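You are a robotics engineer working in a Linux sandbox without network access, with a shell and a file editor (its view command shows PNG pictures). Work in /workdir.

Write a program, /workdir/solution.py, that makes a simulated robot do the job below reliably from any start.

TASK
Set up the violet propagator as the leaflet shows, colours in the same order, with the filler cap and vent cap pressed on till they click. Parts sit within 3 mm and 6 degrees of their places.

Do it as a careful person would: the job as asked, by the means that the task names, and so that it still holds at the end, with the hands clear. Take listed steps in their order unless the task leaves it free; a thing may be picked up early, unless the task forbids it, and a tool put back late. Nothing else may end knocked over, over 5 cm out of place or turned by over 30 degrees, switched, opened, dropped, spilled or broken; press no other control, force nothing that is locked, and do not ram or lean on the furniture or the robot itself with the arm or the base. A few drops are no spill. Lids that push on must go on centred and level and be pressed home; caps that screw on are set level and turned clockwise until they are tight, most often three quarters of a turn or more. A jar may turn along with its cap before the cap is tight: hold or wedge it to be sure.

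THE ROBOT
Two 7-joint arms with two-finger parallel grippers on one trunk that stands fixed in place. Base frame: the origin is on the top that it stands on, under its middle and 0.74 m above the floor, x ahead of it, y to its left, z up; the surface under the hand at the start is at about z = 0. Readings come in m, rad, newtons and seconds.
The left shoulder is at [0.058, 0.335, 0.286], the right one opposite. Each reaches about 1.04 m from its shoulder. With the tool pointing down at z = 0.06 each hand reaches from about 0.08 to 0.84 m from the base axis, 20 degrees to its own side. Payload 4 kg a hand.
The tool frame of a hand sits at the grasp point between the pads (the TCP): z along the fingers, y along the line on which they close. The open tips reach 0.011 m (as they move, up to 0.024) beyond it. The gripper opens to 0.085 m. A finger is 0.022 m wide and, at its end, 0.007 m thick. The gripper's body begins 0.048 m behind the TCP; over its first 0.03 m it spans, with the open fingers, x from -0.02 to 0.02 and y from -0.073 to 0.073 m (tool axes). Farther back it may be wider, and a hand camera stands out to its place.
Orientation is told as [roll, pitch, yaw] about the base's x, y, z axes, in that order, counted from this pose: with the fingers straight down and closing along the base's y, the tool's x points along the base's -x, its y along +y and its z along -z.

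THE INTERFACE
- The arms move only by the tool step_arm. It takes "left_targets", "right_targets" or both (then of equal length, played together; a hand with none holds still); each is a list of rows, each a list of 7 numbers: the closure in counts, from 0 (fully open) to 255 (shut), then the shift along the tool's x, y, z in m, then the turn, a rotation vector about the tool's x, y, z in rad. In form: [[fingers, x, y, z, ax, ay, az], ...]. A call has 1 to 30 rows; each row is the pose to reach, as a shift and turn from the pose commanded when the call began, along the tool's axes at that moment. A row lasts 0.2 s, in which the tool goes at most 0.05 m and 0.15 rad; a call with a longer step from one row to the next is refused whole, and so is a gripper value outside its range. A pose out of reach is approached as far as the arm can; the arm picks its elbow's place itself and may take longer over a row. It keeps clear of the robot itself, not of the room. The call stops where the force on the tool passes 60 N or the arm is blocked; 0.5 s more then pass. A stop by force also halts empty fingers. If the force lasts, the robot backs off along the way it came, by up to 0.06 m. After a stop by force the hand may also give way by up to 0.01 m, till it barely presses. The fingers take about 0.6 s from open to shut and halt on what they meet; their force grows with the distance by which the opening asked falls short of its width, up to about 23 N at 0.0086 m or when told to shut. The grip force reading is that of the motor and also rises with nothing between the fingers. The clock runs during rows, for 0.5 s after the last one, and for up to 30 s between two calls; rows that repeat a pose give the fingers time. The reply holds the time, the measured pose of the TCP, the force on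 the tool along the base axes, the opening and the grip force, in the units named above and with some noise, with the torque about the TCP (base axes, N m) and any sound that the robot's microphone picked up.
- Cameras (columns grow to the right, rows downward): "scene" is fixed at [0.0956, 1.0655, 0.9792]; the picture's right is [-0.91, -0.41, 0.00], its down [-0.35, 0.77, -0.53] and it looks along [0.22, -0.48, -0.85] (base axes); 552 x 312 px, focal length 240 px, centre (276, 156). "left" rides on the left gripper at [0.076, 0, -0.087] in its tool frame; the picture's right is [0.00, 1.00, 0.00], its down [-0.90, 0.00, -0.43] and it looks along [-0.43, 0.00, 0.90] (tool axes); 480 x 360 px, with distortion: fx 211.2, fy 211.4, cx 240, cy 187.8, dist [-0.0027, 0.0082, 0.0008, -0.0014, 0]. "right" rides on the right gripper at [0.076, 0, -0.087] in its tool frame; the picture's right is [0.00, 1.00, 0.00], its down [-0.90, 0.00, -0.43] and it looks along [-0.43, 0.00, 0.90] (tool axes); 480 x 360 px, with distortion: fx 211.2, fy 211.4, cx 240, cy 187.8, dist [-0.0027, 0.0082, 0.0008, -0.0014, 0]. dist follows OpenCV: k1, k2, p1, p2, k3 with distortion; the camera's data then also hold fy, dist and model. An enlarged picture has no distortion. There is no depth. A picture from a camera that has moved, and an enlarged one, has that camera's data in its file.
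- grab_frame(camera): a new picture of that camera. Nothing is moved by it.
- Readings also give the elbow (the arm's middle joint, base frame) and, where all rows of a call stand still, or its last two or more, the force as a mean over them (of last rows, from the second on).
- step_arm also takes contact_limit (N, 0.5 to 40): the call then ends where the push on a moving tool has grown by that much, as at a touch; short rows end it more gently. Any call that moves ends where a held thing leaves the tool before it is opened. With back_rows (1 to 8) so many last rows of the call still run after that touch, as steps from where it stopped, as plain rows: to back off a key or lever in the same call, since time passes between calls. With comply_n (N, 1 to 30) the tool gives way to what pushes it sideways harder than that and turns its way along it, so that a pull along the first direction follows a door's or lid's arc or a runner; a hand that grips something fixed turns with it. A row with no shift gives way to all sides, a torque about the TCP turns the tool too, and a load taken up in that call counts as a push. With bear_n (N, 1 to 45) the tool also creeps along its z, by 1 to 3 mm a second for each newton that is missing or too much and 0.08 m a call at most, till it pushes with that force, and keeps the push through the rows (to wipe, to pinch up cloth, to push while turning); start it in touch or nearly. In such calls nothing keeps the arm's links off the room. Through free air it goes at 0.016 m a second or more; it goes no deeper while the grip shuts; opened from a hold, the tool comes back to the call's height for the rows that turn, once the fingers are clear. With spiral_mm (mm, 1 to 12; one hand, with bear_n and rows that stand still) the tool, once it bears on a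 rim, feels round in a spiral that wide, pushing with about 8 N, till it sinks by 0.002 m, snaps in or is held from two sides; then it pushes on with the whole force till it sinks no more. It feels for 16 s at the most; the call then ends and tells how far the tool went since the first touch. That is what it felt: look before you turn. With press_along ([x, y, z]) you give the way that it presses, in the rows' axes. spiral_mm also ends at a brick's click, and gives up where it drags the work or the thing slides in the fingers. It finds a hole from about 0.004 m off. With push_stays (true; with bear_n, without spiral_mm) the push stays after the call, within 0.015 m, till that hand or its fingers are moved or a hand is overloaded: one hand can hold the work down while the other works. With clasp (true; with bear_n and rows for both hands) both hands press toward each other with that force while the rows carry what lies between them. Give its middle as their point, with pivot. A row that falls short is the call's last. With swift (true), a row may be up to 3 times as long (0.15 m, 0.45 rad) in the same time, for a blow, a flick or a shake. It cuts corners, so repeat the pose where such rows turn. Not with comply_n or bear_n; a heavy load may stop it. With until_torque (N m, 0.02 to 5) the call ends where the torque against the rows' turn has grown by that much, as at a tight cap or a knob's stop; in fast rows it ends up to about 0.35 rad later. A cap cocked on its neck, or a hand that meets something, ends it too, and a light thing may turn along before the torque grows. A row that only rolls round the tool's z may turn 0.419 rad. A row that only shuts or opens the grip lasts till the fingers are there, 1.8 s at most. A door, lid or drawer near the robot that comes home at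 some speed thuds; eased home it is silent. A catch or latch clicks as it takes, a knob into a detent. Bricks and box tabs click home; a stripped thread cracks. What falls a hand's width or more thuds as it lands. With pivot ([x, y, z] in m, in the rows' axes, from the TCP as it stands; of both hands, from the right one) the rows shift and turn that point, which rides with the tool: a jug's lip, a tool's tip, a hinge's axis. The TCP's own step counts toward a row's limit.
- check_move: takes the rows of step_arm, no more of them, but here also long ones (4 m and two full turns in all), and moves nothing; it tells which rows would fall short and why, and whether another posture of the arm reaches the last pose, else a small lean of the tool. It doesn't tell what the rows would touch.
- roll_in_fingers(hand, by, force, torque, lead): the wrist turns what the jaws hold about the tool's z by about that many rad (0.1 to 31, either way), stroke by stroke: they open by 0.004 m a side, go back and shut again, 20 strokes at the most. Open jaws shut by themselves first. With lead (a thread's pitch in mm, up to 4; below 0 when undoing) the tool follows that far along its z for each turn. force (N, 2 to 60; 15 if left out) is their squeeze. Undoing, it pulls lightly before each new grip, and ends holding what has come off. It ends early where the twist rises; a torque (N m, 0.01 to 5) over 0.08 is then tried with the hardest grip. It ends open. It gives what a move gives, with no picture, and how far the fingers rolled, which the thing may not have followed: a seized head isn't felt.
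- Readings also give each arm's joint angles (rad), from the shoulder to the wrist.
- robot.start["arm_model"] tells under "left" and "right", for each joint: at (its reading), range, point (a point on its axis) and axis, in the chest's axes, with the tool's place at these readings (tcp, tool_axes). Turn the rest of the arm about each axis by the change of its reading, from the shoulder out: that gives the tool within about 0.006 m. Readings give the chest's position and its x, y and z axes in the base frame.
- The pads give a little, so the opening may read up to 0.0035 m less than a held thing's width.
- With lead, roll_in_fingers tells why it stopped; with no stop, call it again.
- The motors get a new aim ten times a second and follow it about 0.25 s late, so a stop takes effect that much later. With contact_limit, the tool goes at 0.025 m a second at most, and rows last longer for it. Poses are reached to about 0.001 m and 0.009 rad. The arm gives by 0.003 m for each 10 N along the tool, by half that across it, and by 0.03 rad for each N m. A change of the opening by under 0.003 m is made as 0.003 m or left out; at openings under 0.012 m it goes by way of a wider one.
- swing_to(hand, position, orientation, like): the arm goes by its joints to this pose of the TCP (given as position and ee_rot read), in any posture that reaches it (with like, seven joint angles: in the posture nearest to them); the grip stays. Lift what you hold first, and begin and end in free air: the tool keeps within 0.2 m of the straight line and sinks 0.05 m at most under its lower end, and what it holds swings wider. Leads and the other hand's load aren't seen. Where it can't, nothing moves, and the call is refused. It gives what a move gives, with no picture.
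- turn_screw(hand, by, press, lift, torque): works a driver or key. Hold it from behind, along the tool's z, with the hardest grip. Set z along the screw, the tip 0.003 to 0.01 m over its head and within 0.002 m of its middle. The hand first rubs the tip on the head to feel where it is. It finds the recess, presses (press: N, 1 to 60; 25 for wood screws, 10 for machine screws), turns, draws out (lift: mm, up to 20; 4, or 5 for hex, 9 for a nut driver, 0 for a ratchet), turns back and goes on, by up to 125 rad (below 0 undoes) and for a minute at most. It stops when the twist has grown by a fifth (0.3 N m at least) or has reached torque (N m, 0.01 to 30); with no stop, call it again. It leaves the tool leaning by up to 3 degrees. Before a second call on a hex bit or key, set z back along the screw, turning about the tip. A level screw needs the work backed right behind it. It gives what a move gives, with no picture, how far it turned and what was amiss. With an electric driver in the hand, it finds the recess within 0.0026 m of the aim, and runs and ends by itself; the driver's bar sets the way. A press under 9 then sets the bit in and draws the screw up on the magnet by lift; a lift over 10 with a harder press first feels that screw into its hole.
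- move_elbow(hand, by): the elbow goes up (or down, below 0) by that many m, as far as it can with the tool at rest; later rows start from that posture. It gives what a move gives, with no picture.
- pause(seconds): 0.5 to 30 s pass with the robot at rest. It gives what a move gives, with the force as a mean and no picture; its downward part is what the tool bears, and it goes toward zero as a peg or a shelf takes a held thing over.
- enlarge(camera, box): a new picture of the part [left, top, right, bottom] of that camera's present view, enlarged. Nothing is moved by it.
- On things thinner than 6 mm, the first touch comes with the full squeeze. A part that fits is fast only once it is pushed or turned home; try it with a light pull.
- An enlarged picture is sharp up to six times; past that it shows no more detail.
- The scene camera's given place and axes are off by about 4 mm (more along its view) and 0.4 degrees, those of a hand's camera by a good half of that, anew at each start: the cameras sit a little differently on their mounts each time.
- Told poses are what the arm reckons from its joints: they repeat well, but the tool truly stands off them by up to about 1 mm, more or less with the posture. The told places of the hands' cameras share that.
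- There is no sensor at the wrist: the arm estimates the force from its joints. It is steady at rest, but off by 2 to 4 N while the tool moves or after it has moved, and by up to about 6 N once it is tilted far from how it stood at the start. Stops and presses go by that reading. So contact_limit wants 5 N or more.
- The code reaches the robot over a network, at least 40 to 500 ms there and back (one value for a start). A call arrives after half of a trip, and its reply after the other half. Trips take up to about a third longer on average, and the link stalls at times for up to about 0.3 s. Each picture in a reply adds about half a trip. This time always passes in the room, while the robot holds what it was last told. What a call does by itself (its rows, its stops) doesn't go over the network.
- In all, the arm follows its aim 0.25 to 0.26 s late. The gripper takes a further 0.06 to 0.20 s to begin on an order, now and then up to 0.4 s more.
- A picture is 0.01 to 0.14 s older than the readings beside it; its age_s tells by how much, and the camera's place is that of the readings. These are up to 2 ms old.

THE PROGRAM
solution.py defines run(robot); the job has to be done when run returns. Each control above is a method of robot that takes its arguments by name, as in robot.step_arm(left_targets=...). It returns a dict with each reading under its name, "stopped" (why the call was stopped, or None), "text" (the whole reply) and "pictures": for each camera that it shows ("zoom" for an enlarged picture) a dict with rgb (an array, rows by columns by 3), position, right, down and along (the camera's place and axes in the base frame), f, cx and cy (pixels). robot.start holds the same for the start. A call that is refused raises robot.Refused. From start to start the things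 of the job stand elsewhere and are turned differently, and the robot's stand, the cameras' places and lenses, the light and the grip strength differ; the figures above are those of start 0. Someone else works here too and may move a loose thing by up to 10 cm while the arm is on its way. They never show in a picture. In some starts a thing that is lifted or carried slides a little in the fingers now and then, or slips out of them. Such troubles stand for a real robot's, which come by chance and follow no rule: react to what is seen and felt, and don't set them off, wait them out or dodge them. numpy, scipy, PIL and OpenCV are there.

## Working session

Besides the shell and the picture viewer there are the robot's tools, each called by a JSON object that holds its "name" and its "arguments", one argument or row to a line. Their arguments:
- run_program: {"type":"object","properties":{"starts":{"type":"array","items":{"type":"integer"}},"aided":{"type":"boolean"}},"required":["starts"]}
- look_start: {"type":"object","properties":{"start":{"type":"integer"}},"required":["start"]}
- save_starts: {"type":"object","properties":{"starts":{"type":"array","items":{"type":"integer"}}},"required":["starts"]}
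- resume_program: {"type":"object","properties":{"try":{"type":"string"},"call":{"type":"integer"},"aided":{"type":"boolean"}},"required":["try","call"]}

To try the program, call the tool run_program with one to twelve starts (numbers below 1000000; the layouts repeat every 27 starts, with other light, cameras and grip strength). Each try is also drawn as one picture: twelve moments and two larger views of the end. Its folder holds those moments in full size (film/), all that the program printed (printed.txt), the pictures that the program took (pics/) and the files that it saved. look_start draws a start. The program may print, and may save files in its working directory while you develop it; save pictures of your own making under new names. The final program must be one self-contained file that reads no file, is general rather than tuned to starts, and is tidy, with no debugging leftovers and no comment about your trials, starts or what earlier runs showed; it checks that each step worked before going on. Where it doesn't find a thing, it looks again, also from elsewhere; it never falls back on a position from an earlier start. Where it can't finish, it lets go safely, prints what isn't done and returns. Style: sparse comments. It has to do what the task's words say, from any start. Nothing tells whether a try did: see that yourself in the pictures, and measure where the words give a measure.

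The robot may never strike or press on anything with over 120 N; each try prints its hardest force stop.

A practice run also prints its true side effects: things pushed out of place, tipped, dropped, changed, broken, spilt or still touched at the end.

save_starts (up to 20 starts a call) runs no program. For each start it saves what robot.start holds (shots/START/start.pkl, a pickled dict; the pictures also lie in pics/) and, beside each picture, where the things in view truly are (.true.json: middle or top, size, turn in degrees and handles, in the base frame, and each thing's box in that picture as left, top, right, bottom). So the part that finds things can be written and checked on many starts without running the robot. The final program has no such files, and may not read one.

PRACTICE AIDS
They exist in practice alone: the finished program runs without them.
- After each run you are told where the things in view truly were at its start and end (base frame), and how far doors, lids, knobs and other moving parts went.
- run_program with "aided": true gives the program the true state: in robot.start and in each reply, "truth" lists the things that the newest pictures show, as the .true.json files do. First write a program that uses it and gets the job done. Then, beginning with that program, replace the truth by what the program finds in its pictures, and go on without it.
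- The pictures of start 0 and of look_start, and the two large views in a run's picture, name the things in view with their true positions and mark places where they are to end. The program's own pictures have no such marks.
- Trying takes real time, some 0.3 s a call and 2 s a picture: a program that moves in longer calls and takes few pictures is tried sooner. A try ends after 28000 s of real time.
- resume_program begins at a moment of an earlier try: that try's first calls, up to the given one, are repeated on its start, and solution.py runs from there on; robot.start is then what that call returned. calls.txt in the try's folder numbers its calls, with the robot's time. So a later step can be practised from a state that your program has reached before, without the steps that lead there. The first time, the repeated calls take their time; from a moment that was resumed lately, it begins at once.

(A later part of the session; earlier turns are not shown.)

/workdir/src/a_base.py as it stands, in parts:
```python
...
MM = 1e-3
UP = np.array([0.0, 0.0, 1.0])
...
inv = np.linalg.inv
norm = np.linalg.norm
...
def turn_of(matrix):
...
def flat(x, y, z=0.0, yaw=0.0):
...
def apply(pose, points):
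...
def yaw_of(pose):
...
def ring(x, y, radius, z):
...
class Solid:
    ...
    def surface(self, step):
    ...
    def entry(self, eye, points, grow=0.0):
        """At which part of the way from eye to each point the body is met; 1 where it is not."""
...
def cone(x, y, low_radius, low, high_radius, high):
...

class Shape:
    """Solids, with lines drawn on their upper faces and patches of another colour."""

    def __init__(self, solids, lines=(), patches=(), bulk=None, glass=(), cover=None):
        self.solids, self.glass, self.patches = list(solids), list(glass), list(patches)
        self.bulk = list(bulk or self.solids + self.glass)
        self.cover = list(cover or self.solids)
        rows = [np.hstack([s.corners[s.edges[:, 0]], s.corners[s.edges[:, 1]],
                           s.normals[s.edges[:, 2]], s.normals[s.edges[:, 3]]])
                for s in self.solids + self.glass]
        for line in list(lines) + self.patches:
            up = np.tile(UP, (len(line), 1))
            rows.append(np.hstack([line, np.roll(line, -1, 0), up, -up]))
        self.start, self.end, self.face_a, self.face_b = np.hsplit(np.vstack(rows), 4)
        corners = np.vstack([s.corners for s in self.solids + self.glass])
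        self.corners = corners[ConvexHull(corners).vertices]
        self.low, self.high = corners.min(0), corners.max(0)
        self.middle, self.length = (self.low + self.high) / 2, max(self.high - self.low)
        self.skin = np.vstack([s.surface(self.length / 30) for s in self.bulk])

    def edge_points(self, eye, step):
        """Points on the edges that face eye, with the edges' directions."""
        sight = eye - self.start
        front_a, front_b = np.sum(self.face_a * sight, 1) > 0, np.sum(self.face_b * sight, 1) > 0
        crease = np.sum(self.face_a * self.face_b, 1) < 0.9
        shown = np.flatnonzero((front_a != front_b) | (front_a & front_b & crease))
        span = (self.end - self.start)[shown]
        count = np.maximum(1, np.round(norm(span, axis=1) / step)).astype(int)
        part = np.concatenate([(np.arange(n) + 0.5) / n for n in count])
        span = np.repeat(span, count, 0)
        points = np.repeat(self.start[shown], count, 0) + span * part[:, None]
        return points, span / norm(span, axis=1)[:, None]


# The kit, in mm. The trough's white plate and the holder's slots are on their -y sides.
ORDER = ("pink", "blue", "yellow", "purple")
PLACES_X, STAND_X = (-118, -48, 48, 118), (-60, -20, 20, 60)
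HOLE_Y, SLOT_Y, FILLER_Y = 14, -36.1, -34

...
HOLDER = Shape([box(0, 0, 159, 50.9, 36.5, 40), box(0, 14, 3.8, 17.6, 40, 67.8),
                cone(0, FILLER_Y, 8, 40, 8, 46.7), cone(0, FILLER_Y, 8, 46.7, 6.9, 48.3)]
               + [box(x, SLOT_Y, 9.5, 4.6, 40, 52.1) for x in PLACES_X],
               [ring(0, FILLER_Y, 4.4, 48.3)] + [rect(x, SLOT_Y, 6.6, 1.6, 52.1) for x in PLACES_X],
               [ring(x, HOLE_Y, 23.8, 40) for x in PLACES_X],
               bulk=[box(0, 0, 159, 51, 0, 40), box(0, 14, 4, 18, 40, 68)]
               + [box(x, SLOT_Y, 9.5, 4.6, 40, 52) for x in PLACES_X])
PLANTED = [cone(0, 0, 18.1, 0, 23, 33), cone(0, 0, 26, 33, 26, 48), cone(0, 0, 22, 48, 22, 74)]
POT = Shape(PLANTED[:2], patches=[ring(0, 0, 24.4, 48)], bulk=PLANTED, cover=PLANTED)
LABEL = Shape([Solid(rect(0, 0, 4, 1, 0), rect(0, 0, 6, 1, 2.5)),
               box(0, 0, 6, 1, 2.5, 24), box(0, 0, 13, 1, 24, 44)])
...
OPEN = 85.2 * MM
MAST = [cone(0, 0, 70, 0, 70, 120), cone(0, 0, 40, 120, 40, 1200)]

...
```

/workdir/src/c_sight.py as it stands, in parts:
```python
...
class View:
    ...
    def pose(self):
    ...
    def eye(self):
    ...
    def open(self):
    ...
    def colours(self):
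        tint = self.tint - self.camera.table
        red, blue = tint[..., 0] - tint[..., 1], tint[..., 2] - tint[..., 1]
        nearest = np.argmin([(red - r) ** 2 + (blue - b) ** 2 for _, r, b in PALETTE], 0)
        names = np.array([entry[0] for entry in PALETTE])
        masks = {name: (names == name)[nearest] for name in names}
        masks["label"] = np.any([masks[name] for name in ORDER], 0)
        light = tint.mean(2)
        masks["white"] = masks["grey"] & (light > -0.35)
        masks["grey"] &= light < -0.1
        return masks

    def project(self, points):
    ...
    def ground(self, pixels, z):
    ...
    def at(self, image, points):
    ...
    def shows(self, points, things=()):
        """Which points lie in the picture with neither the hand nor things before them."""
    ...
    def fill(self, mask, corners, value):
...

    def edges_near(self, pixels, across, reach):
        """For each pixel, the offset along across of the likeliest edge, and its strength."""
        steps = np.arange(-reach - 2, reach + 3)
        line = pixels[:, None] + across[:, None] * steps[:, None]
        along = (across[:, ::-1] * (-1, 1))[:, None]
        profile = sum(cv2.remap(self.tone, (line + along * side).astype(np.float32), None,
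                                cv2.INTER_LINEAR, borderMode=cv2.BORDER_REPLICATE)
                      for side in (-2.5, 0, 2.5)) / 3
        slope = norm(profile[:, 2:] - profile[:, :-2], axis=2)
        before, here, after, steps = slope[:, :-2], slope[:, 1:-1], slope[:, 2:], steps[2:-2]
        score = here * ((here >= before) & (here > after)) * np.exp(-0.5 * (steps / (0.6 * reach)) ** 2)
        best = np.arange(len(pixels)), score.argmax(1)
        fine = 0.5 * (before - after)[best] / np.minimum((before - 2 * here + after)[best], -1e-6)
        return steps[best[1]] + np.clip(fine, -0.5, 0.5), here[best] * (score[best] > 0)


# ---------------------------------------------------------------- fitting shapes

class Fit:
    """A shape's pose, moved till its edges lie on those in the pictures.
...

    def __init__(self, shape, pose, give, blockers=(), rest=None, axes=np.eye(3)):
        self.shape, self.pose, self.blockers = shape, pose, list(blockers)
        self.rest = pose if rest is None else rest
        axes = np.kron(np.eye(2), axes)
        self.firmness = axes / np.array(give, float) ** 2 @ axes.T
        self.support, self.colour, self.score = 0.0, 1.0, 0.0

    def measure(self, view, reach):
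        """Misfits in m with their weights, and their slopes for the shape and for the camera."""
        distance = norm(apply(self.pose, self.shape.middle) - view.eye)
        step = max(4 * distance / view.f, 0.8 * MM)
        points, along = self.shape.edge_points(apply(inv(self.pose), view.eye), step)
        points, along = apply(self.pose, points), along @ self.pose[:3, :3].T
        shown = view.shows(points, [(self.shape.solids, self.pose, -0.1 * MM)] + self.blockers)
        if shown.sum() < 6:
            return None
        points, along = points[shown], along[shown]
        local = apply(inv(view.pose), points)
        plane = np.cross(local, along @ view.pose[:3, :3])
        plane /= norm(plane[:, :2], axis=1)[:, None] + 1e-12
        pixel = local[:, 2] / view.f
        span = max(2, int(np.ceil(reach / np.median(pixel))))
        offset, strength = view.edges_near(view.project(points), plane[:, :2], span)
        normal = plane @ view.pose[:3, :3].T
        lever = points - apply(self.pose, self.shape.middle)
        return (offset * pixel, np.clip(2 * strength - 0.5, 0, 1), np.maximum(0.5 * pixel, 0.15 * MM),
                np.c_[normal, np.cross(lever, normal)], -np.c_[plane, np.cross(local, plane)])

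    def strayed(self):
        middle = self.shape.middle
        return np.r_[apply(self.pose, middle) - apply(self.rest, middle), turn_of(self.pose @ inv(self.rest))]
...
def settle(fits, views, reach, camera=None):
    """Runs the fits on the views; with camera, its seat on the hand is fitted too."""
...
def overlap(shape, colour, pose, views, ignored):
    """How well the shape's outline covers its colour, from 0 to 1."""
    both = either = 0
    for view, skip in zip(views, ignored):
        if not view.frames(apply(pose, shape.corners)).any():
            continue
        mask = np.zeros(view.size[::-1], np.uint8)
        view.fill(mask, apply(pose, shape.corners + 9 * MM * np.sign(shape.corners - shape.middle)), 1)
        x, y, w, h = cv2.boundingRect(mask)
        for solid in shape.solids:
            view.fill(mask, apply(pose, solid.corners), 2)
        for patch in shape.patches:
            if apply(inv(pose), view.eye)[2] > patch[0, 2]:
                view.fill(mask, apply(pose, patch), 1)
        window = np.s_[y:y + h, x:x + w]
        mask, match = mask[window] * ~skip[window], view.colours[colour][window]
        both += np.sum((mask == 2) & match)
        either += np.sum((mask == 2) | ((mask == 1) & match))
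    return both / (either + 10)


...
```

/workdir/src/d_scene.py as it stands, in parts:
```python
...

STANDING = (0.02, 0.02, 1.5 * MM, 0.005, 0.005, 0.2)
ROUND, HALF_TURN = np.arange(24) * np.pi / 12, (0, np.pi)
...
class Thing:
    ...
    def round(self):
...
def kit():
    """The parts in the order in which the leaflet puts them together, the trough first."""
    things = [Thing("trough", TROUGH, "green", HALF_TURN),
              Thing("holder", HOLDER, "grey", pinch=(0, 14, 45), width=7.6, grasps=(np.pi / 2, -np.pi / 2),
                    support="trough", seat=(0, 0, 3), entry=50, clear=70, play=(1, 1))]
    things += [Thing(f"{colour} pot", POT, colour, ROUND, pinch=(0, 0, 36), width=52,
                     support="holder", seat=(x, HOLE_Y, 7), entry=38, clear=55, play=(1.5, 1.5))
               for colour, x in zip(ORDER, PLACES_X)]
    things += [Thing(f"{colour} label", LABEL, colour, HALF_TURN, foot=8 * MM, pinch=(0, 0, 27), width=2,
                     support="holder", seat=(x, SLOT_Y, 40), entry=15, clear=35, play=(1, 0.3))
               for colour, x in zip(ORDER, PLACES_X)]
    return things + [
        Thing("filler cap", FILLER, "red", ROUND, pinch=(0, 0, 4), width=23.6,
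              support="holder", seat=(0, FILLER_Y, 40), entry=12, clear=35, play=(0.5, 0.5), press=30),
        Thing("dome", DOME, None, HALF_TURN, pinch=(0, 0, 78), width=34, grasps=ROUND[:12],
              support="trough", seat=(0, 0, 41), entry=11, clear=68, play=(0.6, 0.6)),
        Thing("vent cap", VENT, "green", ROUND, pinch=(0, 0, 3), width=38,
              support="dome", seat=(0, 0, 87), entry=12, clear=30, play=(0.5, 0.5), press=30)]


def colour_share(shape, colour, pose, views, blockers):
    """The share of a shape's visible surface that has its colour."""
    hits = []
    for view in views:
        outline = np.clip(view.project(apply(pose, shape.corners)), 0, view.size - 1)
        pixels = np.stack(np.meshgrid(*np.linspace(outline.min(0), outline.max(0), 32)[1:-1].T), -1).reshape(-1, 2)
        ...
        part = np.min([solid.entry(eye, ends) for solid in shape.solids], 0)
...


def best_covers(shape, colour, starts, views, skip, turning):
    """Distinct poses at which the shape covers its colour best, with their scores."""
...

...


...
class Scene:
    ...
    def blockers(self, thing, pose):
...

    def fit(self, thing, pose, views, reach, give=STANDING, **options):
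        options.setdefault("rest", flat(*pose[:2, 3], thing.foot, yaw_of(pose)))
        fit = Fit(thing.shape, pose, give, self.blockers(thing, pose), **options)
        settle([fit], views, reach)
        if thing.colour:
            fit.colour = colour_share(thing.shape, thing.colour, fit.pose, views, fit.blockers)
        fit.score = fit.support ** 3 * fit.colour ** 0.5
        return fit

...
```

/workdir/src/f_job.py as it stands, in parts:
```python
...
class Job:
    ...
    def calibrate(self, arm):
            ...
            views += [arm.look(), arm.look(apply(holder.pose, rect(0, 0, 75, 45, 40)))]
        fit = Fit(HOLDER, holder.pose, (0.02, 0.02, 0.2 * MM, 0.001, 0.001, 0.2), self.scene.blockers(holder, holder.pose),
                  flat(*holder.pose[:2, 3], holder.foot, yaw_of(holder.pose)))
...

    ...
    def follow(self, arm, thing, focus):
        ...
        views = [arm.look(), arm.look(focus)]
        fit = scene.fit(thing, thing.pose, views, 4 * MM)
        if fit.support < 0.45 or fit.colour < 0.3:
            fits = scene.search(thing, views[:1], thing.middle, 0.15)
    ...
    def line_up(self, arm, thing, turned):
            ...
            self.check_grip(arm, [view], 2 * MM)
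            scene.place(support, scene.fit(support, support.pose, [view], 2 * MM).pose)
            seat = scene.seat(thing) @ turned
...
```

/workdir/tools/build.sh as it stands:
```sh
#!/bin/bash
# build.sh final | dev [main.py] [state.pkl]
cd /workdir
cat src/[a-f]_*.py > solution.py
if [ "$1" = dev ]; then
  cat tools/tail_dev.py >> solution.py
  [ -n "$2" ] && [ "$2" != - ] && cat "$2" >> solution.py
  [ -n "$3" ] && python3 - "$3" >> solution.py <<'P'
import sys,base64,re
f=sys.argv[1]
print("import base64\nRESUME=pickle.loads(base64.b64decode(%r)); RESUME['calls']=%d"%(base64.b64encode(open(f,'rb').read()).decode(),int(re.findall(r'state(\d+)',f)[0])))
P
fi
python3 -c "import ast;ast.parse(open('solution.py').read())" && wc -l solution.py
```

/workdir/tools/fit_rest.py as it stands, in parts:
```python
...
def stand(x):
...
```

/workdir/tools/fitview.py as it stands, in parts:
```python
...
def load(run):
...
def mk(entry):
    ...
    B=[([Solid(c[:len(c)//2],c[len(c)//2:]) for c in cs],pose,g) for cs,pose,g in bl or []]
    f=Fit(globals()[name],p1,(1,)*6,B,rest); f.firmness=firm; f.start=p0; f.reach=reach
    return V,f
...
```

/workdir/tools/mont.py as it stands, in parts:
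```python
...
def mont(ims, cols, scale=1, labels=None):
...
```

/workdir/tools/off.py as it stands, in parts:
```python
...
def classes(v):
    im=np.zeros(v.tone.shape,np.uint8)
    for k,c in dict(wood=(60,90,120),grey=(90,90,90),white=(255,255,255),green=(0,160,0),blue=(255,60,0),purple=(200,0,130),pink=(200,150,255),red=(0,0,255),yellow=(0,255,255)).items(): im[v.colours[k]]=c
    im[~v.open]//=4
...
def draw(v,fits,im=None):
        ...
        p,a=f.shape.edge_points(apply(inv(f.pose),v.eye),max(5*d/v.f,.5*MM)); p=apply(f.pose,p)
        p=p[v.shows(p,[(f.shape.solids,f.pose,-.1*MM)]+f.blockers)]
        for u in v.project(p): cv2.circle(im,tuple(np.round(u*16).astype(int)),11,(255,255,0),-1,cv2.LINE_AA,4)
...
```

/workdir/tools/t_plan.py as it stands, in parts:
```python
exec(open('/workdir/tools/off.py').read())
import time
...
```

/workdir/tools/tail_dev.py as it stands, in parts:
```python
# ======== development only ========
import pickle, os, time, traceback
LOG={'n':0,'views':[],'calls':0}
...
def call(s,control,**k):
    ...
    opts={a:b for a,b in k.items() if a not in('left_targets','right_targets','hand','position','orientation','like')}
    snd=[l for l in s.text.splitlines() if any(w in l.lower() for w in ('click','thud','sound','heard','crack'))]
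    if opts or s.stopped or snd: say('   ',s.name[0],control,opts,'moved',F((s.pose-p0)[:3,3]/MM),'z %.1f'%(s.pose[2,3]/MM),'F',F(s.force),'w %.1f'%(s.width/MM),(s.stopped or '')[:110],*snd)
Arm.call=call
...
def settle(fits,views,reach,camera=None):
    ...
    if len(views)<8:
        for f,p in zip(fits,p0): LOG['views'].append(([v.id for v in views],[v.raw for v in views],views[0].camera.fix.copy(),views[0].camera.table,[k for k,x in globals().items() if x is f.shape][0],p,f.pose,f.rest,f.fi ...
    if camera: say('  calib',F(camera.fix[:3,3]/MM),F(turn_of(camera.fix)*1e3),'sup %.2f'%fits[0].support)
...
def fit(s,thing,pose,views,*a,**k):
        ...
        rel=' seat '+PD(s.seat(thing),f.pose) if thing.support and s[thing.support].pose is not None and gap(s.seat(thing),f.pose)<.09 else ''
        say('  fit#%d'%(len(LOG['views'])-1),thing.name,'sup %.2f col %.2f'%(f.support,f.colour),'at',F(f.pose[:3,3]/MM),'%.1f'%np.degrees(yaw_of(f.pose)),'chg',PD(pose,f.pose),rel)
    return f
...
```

View /workdir/v/f.png

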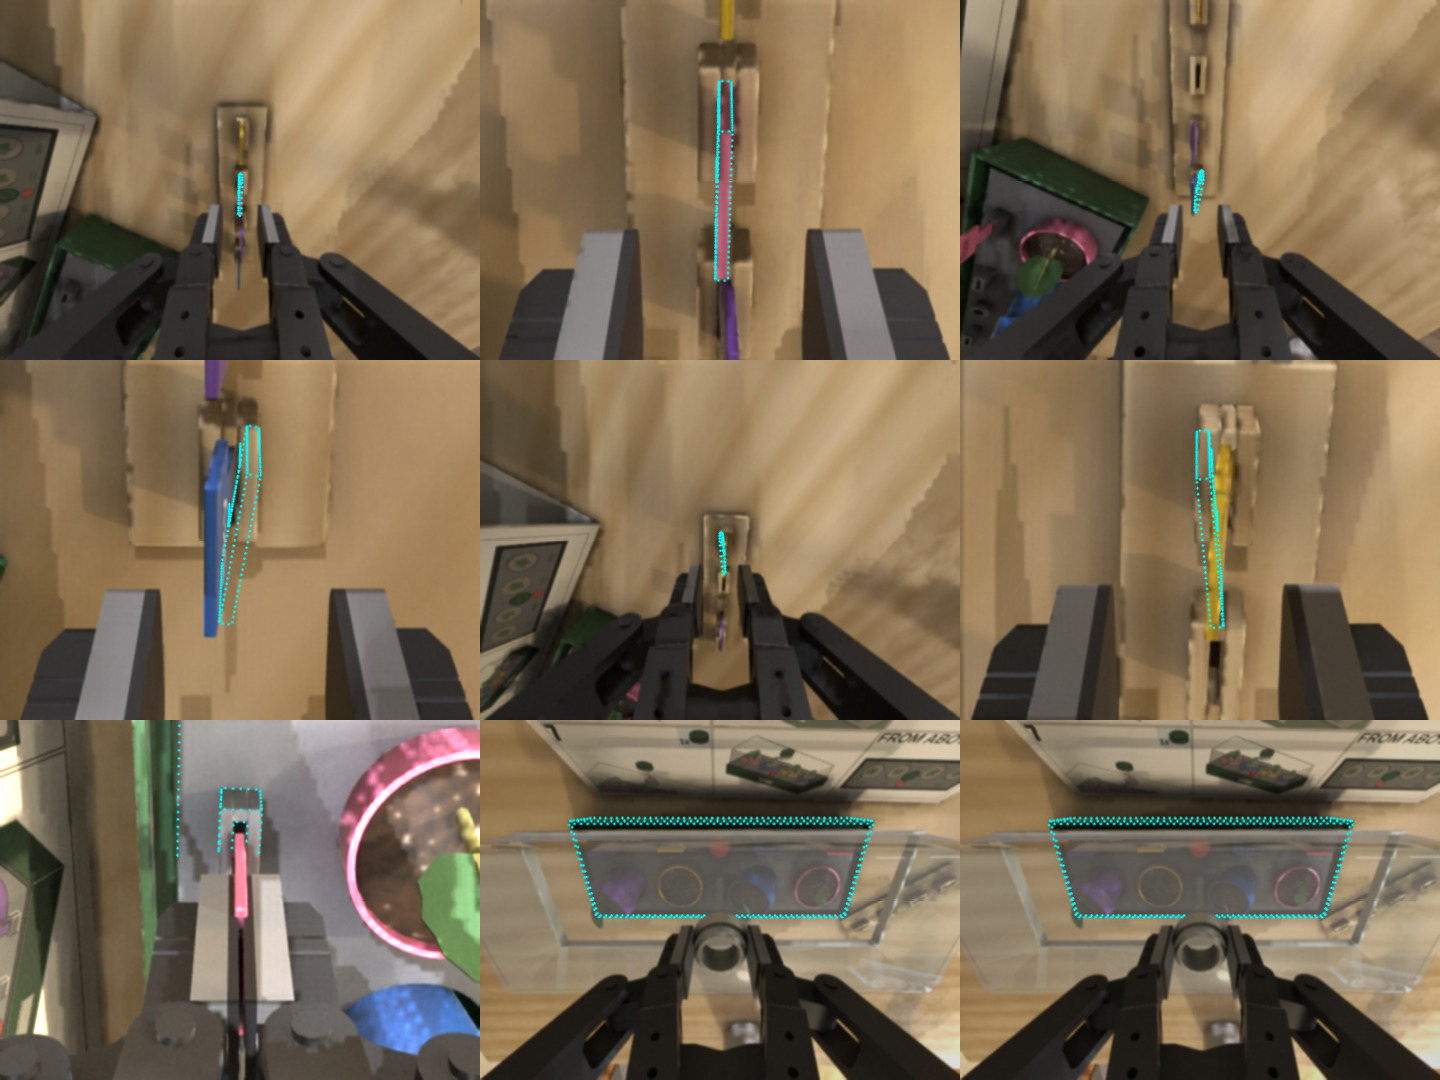

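```bash
cd /workdir
python3 - <<'P'
s=open('src/a_base.py').read()
old=s[s.index('class Shape:'):s.index('    def edge_points')]
new='''class Shape:
    """Solids, with lines drawn on their upper faces and round wells sunk into them."""

    def __init__(self, solids, lines=(), wells=(), bulk=None, glass=(), cover=None):
        self.solids, self.glass, self.wells = list(solids), list(glass), np.array(wells) * MM
        self.bulk = list(bulk or self.solids + self.glass)
        self.cover = list(cover or self.solids)
        rows = [np.hstack([s.corners[s.edges[:, 0]], s.corners[s.edges[:, 1]],
                           s.normals[s.edges[:, 2]], s.normals[s.edges[:, 3]]])
                for s in self.solids + self.glass]
        for line in list(lines) + [ring(x, y, radius, z) for x, y, radius, *ends in wells for z in ends]:
            up = np.tile(UP, (len(line), 1))
            rows.append(np.hstack([line, np.roll(line, -1, 0), up, -up]))
        self.start, self.end, self.face_a, self.face_b = np.hsplit(np.vstack(rows), 4)
        corners = np.vstack([s.corners for s in self.solids + self.glass])
        self.corners = corners[ConvexHull(corners).vertices]
        self.low, self.high = corners.min(0), corners.max(0)
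        self.middle, self.length = (self.low + self.high) / 2, max(self.high - self.low)
        self.skin = np.vstack([s.surface(self.length / 30) for s in self.bulk])

    def cast(self, eye, points, grow=0.0):
        """For rays from eye to the points: how far each gets, and if it enters or ends in a well."""
        part = np.min([solid.entry(eye, points, grow) for solid in self.solids], 0)
        enters, ends = np.zeros((2, len(points)), bool)
        for *centre, radius, floor, top in self.wells:
            if eye[2] > top:
                slope = (points - eye)[:, :2] / np.minimum(points[:, 2:] - eye[2], -1e-9)
                deep, shallow = (norm(eye[:2] + slope * (z - eye[2]) - centre, axis=1) < radius for z in (floor, top))
                enters, ends = enters | shallow, ends | shallow & deep
        return part, enters, ends

    def coloured(self, eye, points):
        """Whether the line of sight through each point meets the shape's own colour, and where."""
        points = eye + 3 * (points - eye)
        part, _, ends = self.cast(eye, points)
        return (part < 1) & ~ends, eye + (points - eye) * part[:, None]

'''
s=s.replace(old,new)
s=s.replace('''        span = np.repeat(span, count, 0)
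        points = np.repeat(self.start[shown], count, 0) + span * part[:, None]
        return points, span / norm(span, axis=1)[:, None]''','''        span = np.repeat(span, count, 0)
        points = np.repeat(self.start[shown], count, 0) + span * part[:, None]
        reached, enters, _ = self.cast(eye, points, -0.1 * MM)
        shown = (reached == 1) | enters
        return points[shown], (span / norm(span, axis=1)[:, None])[shown]''')
s=s.replace('"""Points on the edges that face eye, with the edges\' directions."""','"""Points on the edges that show from eye, with the edges\' directions."""')
s=s.replace("[ring(x, HOLE_Y, 23.8, 40) for x in PLACES_X],","[(x, HOLE_Y, 23.8, 36.5, 40) for x in PLACES_X],")
s=s.replace("patches=[ring(0, 0, 24.4, 48)]","wells=[(0, 0, 24.4, 44, 48)]")
s=s.replace("MAST = [cone(0, 0, 70, 0, 70, 120), cone(0, 0, 40, 120, 40, 1200)]","MAST = [cone(0, 0, 56, 0, 56, 120), cone(-5, 0, 32, 120, 32, 1200)]")
open('src/a_base.py','w').write(s)

s=open('src/c_sight.py').read()
old=s[s.index('    def edges_near'):s.index('# ---------------------------------------------------------------- fitting')]
new='''    def edges_near(self, pixels, across, reach, colour, sides):
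        """For each pixel: the offset along across of the likeliest edge, its strength, and how
        well the colour on its two sides agrees with sides."""
        wide = int(np.clip(self.f / 200, 2, 4))
        steps = np.arange(-reach - wide, reach + wide + 1)
        line = pixels[:, None] + across[:, None] * steps[:, None]
        along = (across[:, ::-1] * (-1, 1))[:, None]

        def profile(image):
            return sum(cv2.remap(image, (line + along * side).astype(np.float32), None, cv2.INTER_LINEAR,
                                 borderMode=cv2.BORDER_REPLICATE) for side in (-2.5, 0, 2.5)) / 3

        tone = profile(self.tone)[:, wide - 2:len(steps) - wide + 2]
        slope = norm(tone[:, 2:] - tone[:, :-2], axis=2)
        before, here, after, steps = slope[:, :-2], slope[:, 1:-1], slope[:, 2:], steps[wide:-wide]
        agreement = np.ones_like(here)
        if colour:
            own = profile(self.colours[colour].astype(np.float32))
            first, second = own[:, :-2 * wide], own[:, 2 * wide:]
            change = (sides[1].astype(int) - sides[0])[:, None]
            agreement = 0.1 + np.where(change, np.maximum(change * (second - first), -0.09), 0.2 * np.minimum(first, second))
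        score = np.sqrt(here) * agreement * ((here >= before) & (here > after)) * np.exp(-0.5 * (steps / (0.6 * reach)) ** 2)
        best = np.arange(len(pixels)), score.argmax(1)
        fine = 0.5 * (before - after)[best] / np.minimum((before - 2 * here + after)[best], -1e-6)
        return steps[best[1]] + np.clip(fine, -0.5, 0.5), here[best] * (score[best] > 0), agreement[best]


'''
s=s.replace(old,new)
s=s.replace('''    def __init__(self, shape, pose, give, blockers=(), rest=None, axes=np.eye(3)):
        self.shape, self.pose, self.blockers = shape, pose, list(blockers)''','''    def __init__(self, shape, colour, pose, give, blockers=(), rest=None, axes=np.eye(3)):
        self.shape, self.colour, self.pose, self.blockers = shape, colour, pose, list(blockers)''')
s=s.replace("self.support, self.colour, self.score = 0.0, 1.0, 0.0","self.support, self.share, self.score = 0.0, 1.0, 0.0")
s=s.replace('''        points, along = self.shape.edge_points(apply(inv(self.pose), view.eye), step)
        points, along = apply(self.pose, points), along @ self.pose[:3, :3].T
        shown = view.shows(points, [(self.shape.solids, self.pose, -0.1 * MM)] + self.blockers)''','''        eye = apply(inv(self.pose), view.eye)
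        points, along = self.shape.edge_points(eye, step)
        points, along = apply(self.pose, points), along @ self.pose[:3, :3].T
        shown = view.shows(points, self.blockers)''')
s=s.replace('''        offset, strength = view.edges_near(view.project(points), plane[:, :2], span)
        normal = plane @ view.pose[:3, :3].T
        lever = points - apply(self.pose, self.shape.middle)
        return (offset * pixel, np.clip(2 * strength - 0.5, 0, 1), np.maximum(0.5 * pixel, 0.15 * MM),
''','''        normal = plane @ view.pose[:3, :3].T
        sides = [self.shape.coloured(eye, apply(inv(self.pose), points + way * MM * normal))[0] for way in (-0.5, 0.5)]
        offset, strength, agreement = view.edges_near(view.project(points), plane[:, :2], span, self.colour, sides)
        weight = np.clip(2 * strength - 0.5, 0, 1) * np.clip(agreement * (1 + 8 * (reach < 0.7 * MM)), 0, 1)
        lever = points - apply(self.pose, self.shape.middle)
        return (offset * pixel, weight, np.maximum(0.5 * pixel, 0.15 * MM),
''')
s=s.replace('''        for patch in shape.patches:
            if apply(inv(pose), view.eye)[2] > patch[0, 2]:
                view.fill(mask, apply(pose, patch), 1)''','''        for x, y, radius, _, top in shape.wells / MM:
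            if apply(inv(pose), view.eye)[2] > top * MM:
                view.fill(mask, apply(pose, ring(x, y, radius, top)), 1)''')
s=s.replace("        x, y, w, h = cv2.boundingRect(mask)\n","        left, upper, wide, high = cv2.boundingRect(mask)\n").replace("window = np.s_[y:y + h, x:x + w]","window = np.s_[upper:upper + high, left:left + wide]")
s=s.replace('''        light = tint.mean(2)
        masks["white"] = masks["grey"] & (light > -0.35)
        masks["grey"] &= light < -0.1
''','')
open('src/c_sight.py','w').write(s)

s=open('src/d_scene.py').read()
old=s[s.index('def colour_share'):s.index('def best_covers')]
new='''def colour_share(fit, views):
    """The share of a shape's visible surface that has its colour."""
    hits, back = [], inv(fit.pose)
    for view in views:
        outline = np.clip(view.project(apply(fit.pose, fit.shape.corners)), 0, view.size - 1)
        pixels = np.stack(np.meshgrid(*np.linspace(outline.min(0), outline.max(0), 32)[1:-1].T), -1).reshape(-1, 2)
        met, points = fit.shape.coloured(apply(back, view.eye), apply(back, view.ground(pixels, 0)))
        points = apply(fit.pose, points[met])
        hits += list(view.at(view.colours[fit.colour], points[view.shows(points, fit.blockers)]))
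    return np.sum(hits) / max(len(hits), 8)


'''
s=s.replace(old,new)
s=s.replace('''        fit = Fit(thing.shape, pose, give, self.blockers(thing, pose), **options)''','''        fit = Fit(thing.shape, thing.colour, pose, give, self.blockers(thing, pose), **options)''')
s=s.replace("fit.colour = colour_share(thing.shape, thing.colour, fit.pose, views, fit.blockers)","fit.share = colour_share(fit, views)").replace("fit.colour ** 0.5","fit.share ** 0.5")
s=s.replace("seat=(0, 0, 3), entry=50","seat=(0, 0, 4), entry=49")
open('src/d_scene.py','w').write(s)
s=open('src/f_job.py').read()
s=s.replace("Fit(HOLDER, holder.pose,","Fit(HOLDER, holder.colour, holder.pose,").replace("fit.colour <","fit.share <")
open('src/f_job.py','w').write(s)
s=open('tools/tail_dev.py').read()
s=s.replace("f.colour)","f.share)").replace("if x is f.shape][0],","if x is f.shape][0]+'/'+str(f.colour),")
open('tools/tail_dev.py','w').write(s)
s=open('tools/off.py').read()
s=s.replace("white=(255,255,255),","").replace("[(f.shape.solids,f.pose,-.1*MM)]+f.blockers","f.blockers")
open('tools/off.py','w').write(s)
s=open('tools/fitview.py').read()
s=s.replace("f=Fit(globals()[name],p1,","name,_,col=name.partition('/'); col=None if col in('','None') else col\n    f=Fit(globals()[name],col,p1,")
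open('tools/fitview.py','w').write(s)
P
cat > tools/t_refit.py <<'P'
import sys,re,time
from fitview import *
run=sys.argv[1]; L=load(run); log=open(glob.glob(f'/workdir/runs/{run}*/log.txt')[0]).read()
names={int(k):n for k,n in re.findall(r'fit#(\d+) (.*?) sup',log)}
K={t.name:t for t in kit()}
ims=[]
def F(a,k=1): return np.array2string(np.array(a)*1.0,precision=k,suppress_small=True,separator=',').replace(' ','')
for k in map(int,sys.argv[2:]):
    V,f=mk(L[k]); old=f.pose; f.colour=K[names[k]].colour; f.pose=f.start
    if abs(f.firmness[2,2]-1/1.5e-3**2)<1:
        f.firmness[2,2]=1/.3e-3**2
        if f.shape is LABEL: f.firmness[3,3]=f.firmness[4,4]=1/.05**2
    t=time.time(); settle([f],V,f.reach); t=time.time()-t
    print(k,names[k],'sup %.2f share %.2f'%(f.support,colour_share(f,V) if f.colour else 1),F(f.pose[:3,3]/MM),'%.1f'%np.degrees(yaw_of(f.pose)),'chg',F((inv(f.start)@f.pose)[:3,3]/MM),F(np.degrees(turn_of(inv(f.start)@f.pose))),'%.2fs'%t)
    ims.append(cv2.resize(draw(V[-1],[f]),(480,360),interpolation=cv2.INTER_AREA))
cv2.imwrite('/workdir/v/f.png',mont(ims,3))
P
cd tools; python3 t_refit.py 015 6 14 15 22 30 31 52 64 29
```

```text
6 pink pot sup 0.68 share 0.91 [175.2,441.5,0.9] 94.8 chg [-0.5,-0.7,2.5] [0.6,0.,-1.] 0.12s
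14 blue pot sup 0.80 share 0.89 [270.9,40.5,1.4] 127.1 chg [2.3,0.3,3.1] [-0.1,-0.2,0.3] 0.09s
15 blue pot sup 0.84 share 0.90 [272.3,39.2,36.6] 125.0 chg [-1.5,3.,4.4] [0.1,-0.2,-0.2] 0.06s
22 yellow pot sup 0.74 share 0.64 [237.8,145.9,1.6] 125.4 chg [0.7,-0.2,5.5] [-0.,-0.1,-0.6] 0.08s
30 purple pot sup 0.70 share 0.95 [283.7,227.8,1.5] 54.9 chg [0.1,1.2,2.9] [-0.1,0.2,-0.5] 0.09s
31 purple pot sup 0.74 share 0.78 [283.6,226.2,36.5] 60.0 chg [-3.4,2.,5.7] [0.,0.1,0.4] 0.07s
52 blue label sup 0.74 share 0.65 [362.4,174.1,8.] -59.2 chg [-0.2,3.,-0.3] [-3.6,-0.1,-0.9] 0.06s
64 yellow label sup 0.88 share 0.65 [427.2,73.9,8.] -61.1 chg [-1.1,-3.2,-0.2] [-1.6,0.9,-3.8] 0.05s
29 yellow pot sup 0.75 share 0.94 [431.6,437.,13.2] -118.5 chg [-0.2,1.6,1.5] [-0.1,0.1,0.1] 0.07s
```

View /workdir/v/f.png

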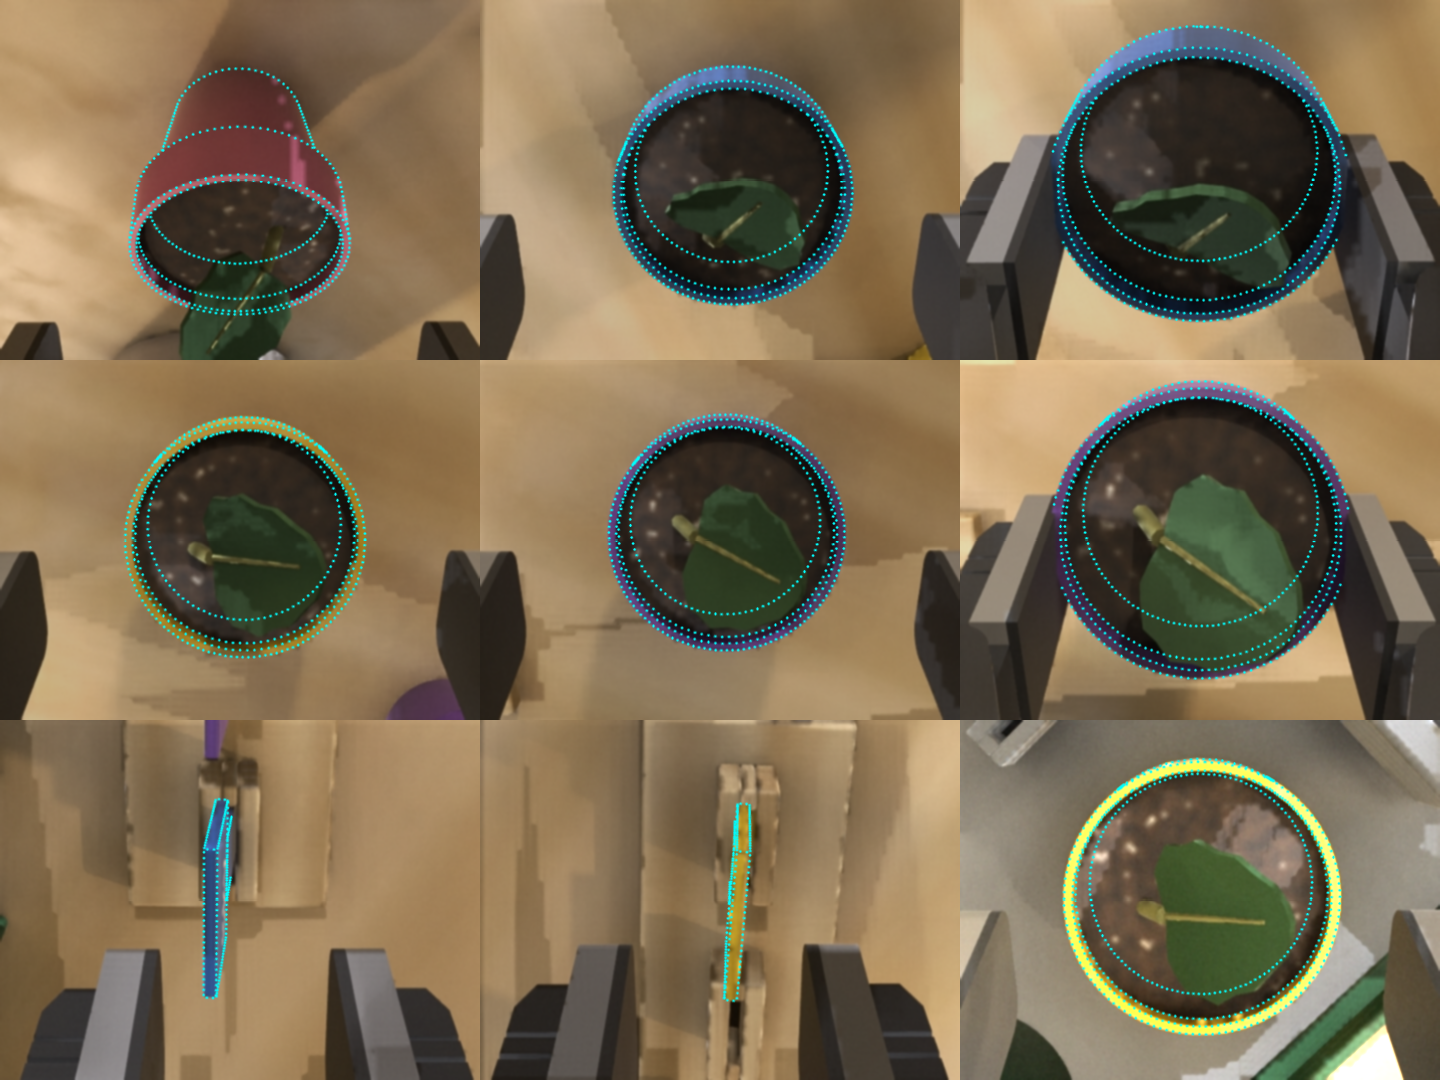

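```bash
cd /workdir; python3 - <<'P'
s=open('src/a_base.py').read()
s=s.replace('''                enters, ends = enters | shallow, ends | shallow & deep''','''                inside, ends = inside | shallow & (points[:, 2] > floor - 0.1 * MM), ends | shallow & deep''')
s=s.replace("enters, ends = np.zeros((2, len(points)), bool)","inside, ends = np.zeros((2, len(points)), bool)").replace("return part, enters, ends","return part, inside, ends")
s=s.replace("how far each gets, and if it enters or ends in a well.","how far each gets, whether its point shows in a well,\n        and whether it goes to a well's floor.")
s=s.replace("reached, enters, _ = self.cast","reached, inside, _ = self.cast").replace("(reached == 1) | enters","(reached == 1) | inside")
open('src/a_base.py','w').write(s)
P
cd tools; cat > t.py <<'P'
import sys,re,time
from fitview import *
L=load('015'); cols={6:'pink',14:'blue',22:'yellow',30:'purple',7:'pink',15:'blue',23:'yellow',31:'purple',11:'pink',19:'blue',27:'yellow',35:'purple',13:'pink',29:'yellow'}
E={k:mk(L[k]) for k in cols}
for k,(V,f) in E.items():
    f.colour=cols[k]; f.pose=f.start; settle([f],V,5*MM)
for ro,ri,soil,zc in [(26,24.4,44,33),(26,24.4,45,33),(26,24.4,46,33),(26.2,24.4,45,33),(26.2,24.6,45,33),(26,24.6,45,33),(26,24.2,45,33),(26,24.4,45,34),(26,24.4,45,32),(26.3,24.8,45,33)]:
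    S=Shape([cone(0,0,18.1,0,23,zc),cone(0,0,ro,zc,ro,48)],wells=[(0,0,ri,soil,48)])
    out=[]
    for k,(V,f0) in E.items():
        f=Fit(S,cols[k],f0.pose,(.02,.02,.02,.005,.005,.2),f0.blockers,flat(*f0.pose[:3,3],yaw_of(f0.pose))); settle([f],V,1.5*MM); out.append((f.support,f.pose[2,3]/MM))
    out=np.array(out); print(ro,ri,soil,zc,'sup %.3f'%out[:,0].mean(),out[:4,1].round(1),out[-2:,1].round(1))
P
python3 t.py; python3 -c "
import json;d=json.load(open('/workdir/shots/1/pics/000_scene.true.json'));print([x for x in (d if isinstance(d,list) else d['things']) if 'pink pot' in str(x)][:1])"
```

```text
26 24.4 44 33 sup 0.812 [1.3 2.1 2.2 2.2] [12.7 13.2]
26 24.4 45 33 sup 0.794 [1.2 1.9 2.1 2.1] [12.6 13.1]
26 24.4 46 33 sup 0.710 [1.2 2.  2.1 2.1] [11.2 13.2]
26.2 24.4 45 33 sup 0.810 [0.8 1.  1.3 1.4] [12.1 12.4]
26.2 24.6 45 33 sup 0.768 [0.6 0.8 0.9 0.9] [13.5 12. ]
26 24.6 45 33 sup 0.739 [0.7 1.4 1.6 1.3] [12.1 12.8]
26 24.2 45 33 sup 0.810 [1.4 2.1 2.4 2.6] [12.7 13.6]
26 24.4 45 34 sup 0.781 [1.2 2.  2.1 2.1] [12.8 13.1]
26 24.4 45 32 sup 0.765 [1.  1.8 2.  2.1] [14.4 13.1]
26.3 24.8 45 33 sup 0.753 [0.1 0.1 0.2 0. ] [12.9 11. ]
[{'name': 'pink pot', 'centre': [0.174, 0.441, 0.037], 'size': [0.052, 0.052, 0.074], 'yaw': 70.0, 'tilt': 0, 'foot_top_z': [0.0, 0.074], 'box': [198, 157, 218, 181]}]
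```

```bash
cd /workdir/tools; cat > t.py <<'P'
import sys,re,time
from fitview import *
from scipy.optimize import least_squares
L=load('015'); cols={6:'pink',14:'blue',22:'yellow',30:'purple',7:'pink',15:'blue',23:'yellow',31:'purple',11:'pink',19:'blue',27:'yellow',35:'purple',13:'pink',29:'yellow'}
E={k:mk(L[k]) for k in cols}
for k,(V,f) in E.items():
    f.colour=cols[k]; f.pose=f.start; settle([f],V,5*MM)
# per-ring residuals (outward positive) 
import collections
for k,(V,f) in E.items():
    v=V[-1]; eye=apply(inv(f.pose),v.eye); out=[]
    for r,z in [(18.1,0),(26,33),(26,48),(24.4,48),(24.4,44)]:
        S=f.shape; p,a=S.edge_points(eye,.8*MM)
        m=(abs(p[:,2]-z*MM)<1e-5)&(abs(norm(p[:,:2],axis=1)-r*MM)<.3*MM); p,a=p[m],a[m]
        w=apply(f.pose,p); ok=v.shows(w,f.blockers); p,w,a=p[ok],w[ok],a[ok]
        if len(p)<8: out.append('   -  '); continue
        u=v.project(w); t=v.project(w+1e-4*a@f.pose[:3,:3].T)-u; t/=norm(t,axis=1)[:,None]; n=t[:,::-1]*(1,-1)
        o=v.project(apply(f.pose,p*(1.01,1.01,1)))-u; n*=np.sign(np.sum(n*o,1))[:,None]
        px=norm(w-v.eye,axis=1).mean()/v.f
        off,st,_=v.edges_near(u,n,max(2,int(.8*MM/px)),None,None); g=st>.5
        out.append('%5.2f(%2d)'%(np.median(off[g])*px/MM if g.any() else 0,100*g.mean()))
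    print(k,cols[k].ljust(6),'z %.1f'%(f.pose[2,3]/MM),*out)
P
python3 t.py
```

```text
6 pink   z 1.3 -0.20(75)  0.05(80)  0.07(82) -0.05(86)  0.16(75)
14 blue   z 2.0    -    0.05(100)  0.02(100) -0.03(95)  0.05(100)
22 yellow z 2.2    -    0.03(100)  0.01(100) -0.05(100)  0.07(97)
30 purple z 2.2    -    0.04(100)  0.05(100) -0.03(98)  0.06(97)
7 pink   z 36.0 -0.02(100)  0.18(50)  0.03(86) -0.05(89)  0.27(90)
15 blue   z 36.6    -    0.02(100)  0.00(100) -0.02(95)  0.06(97)
23 yellow z 36.3    -    0.28(100)  0.05(100) -0.02(100)  0.06(96)
31 purple z 36.5    -    0.01(100)  0.01(100) -0.03(86)  0.06(78)
11 pink   z 52.0 -0.03(100)  0.02(90)  0.04(72) -0.07(86)  0.40(77)
19 blue   z 59.3    -    0.02(100)  0.04(90) -0.08(94)  0.06(96)
27 yellow z 60.2    -    0.08(100)  0.07(95) -0.06(96)  0.04(96)
35 purple z 59.7    -    0.03(100)  0.04(97) -0.06(82)  0.01(77)
13 pink   z 12.5    -   -0.07(100) -0.04(59) -0.05(78)  0.13(74)
29 yellow z 13.2    -   -0.02(100)  0.09(100) -0.07(100) -0.00(100)
```

```bash
cd /workdir; python3 - <<'P'
s=open('src/a_base.py').read()
s=s.replace("PLANTED = [cone(0, 0, 18.1, 0, 23, 33), cone(0, 0, 26, 33, 26, 48), cone(0, 0, 22, 48, 22, 74)]","PLANTED = [cone(0, 0, 18.1, 0, 23, 33.6), cone(0, 0, 26, 33.6, 26, 49), cone(0, 0, 22, 49, 22, 74)]").replace("(0, 0, 24.4, 44, 48)","(0, 0, 24.35, 45, 49)")
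open('src/a_base.py','w').write(s)
s=open('src/d_scene.py').read()
s=s.replace("STANDING = (0.02, 0.02, 1.5 * MM, 0.005, 0.005, 0.2)","""STANDING = (0.02, 0.02, 0.3 * MM, 0.003, 0.003, 0.2)
LEANING = (0.02, 0.02, 0.3 * MM, 0.03, 0.03, 0.05)
KNOWN = (1 * MM, 1 * MM, 0.3 * MM, 0.001, 0.001, 0.001)""")
s=s.replace("seat=(x, HOLE_Y, 7)","seat=(x, HOLE_Y, 6.7)").replace("pinch=(0, 0, 36), width=52","pinch=(0, 0, 35), width=52")
s=s.replace('''    def fit(self, thing, pose, views, reach, give=STANDING, **options):
''','''    def fit(self, thing, pose, views, reach, give=None, **options):
        give = give or (LEANING if thing.shape is LABEL else STANDING)
''')
open('src/d_scene.py','w').write(s)
s=open('src/f_job.py').read()
s=s.replace("if fit.support < 0.45 or fit.share < 0.3:",'if fit.support < 0.45 or fit.share < 0.3 and arm.held is not scene["dome"]:')
s=s.replace("scene.fit(support, support.pose, [view], 2 * MM).pose","scene.fit(support, support.pose, [view], 2 * MM, KNOWN).pose")
s=s.replace("fit = scene.fit(thing, thing.pose, views, 4 * MM)","fit = scene.fit(thing, thing.pose, views, 5 * MM)")
open('src/f_job.py','w').write(s)
s=open('tools/tail_dev.py').read()
s=s.replace("""(s.stopped or '')[:110],*snd)""","""re.sub(r'stopped in row (\\d+) .*the force on the tool changed.*',r'TOUCH\\1',s.stopped or '')[:200],*snd)""").replace("import pickle, os,","import re, pickle, os,").replace("'heard','crack'","'heard','crack','snap'")
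open('tools/tail_dev.py','w').write(s)
P
tools/build.sh dev
```

```text
1438 solution.py
```

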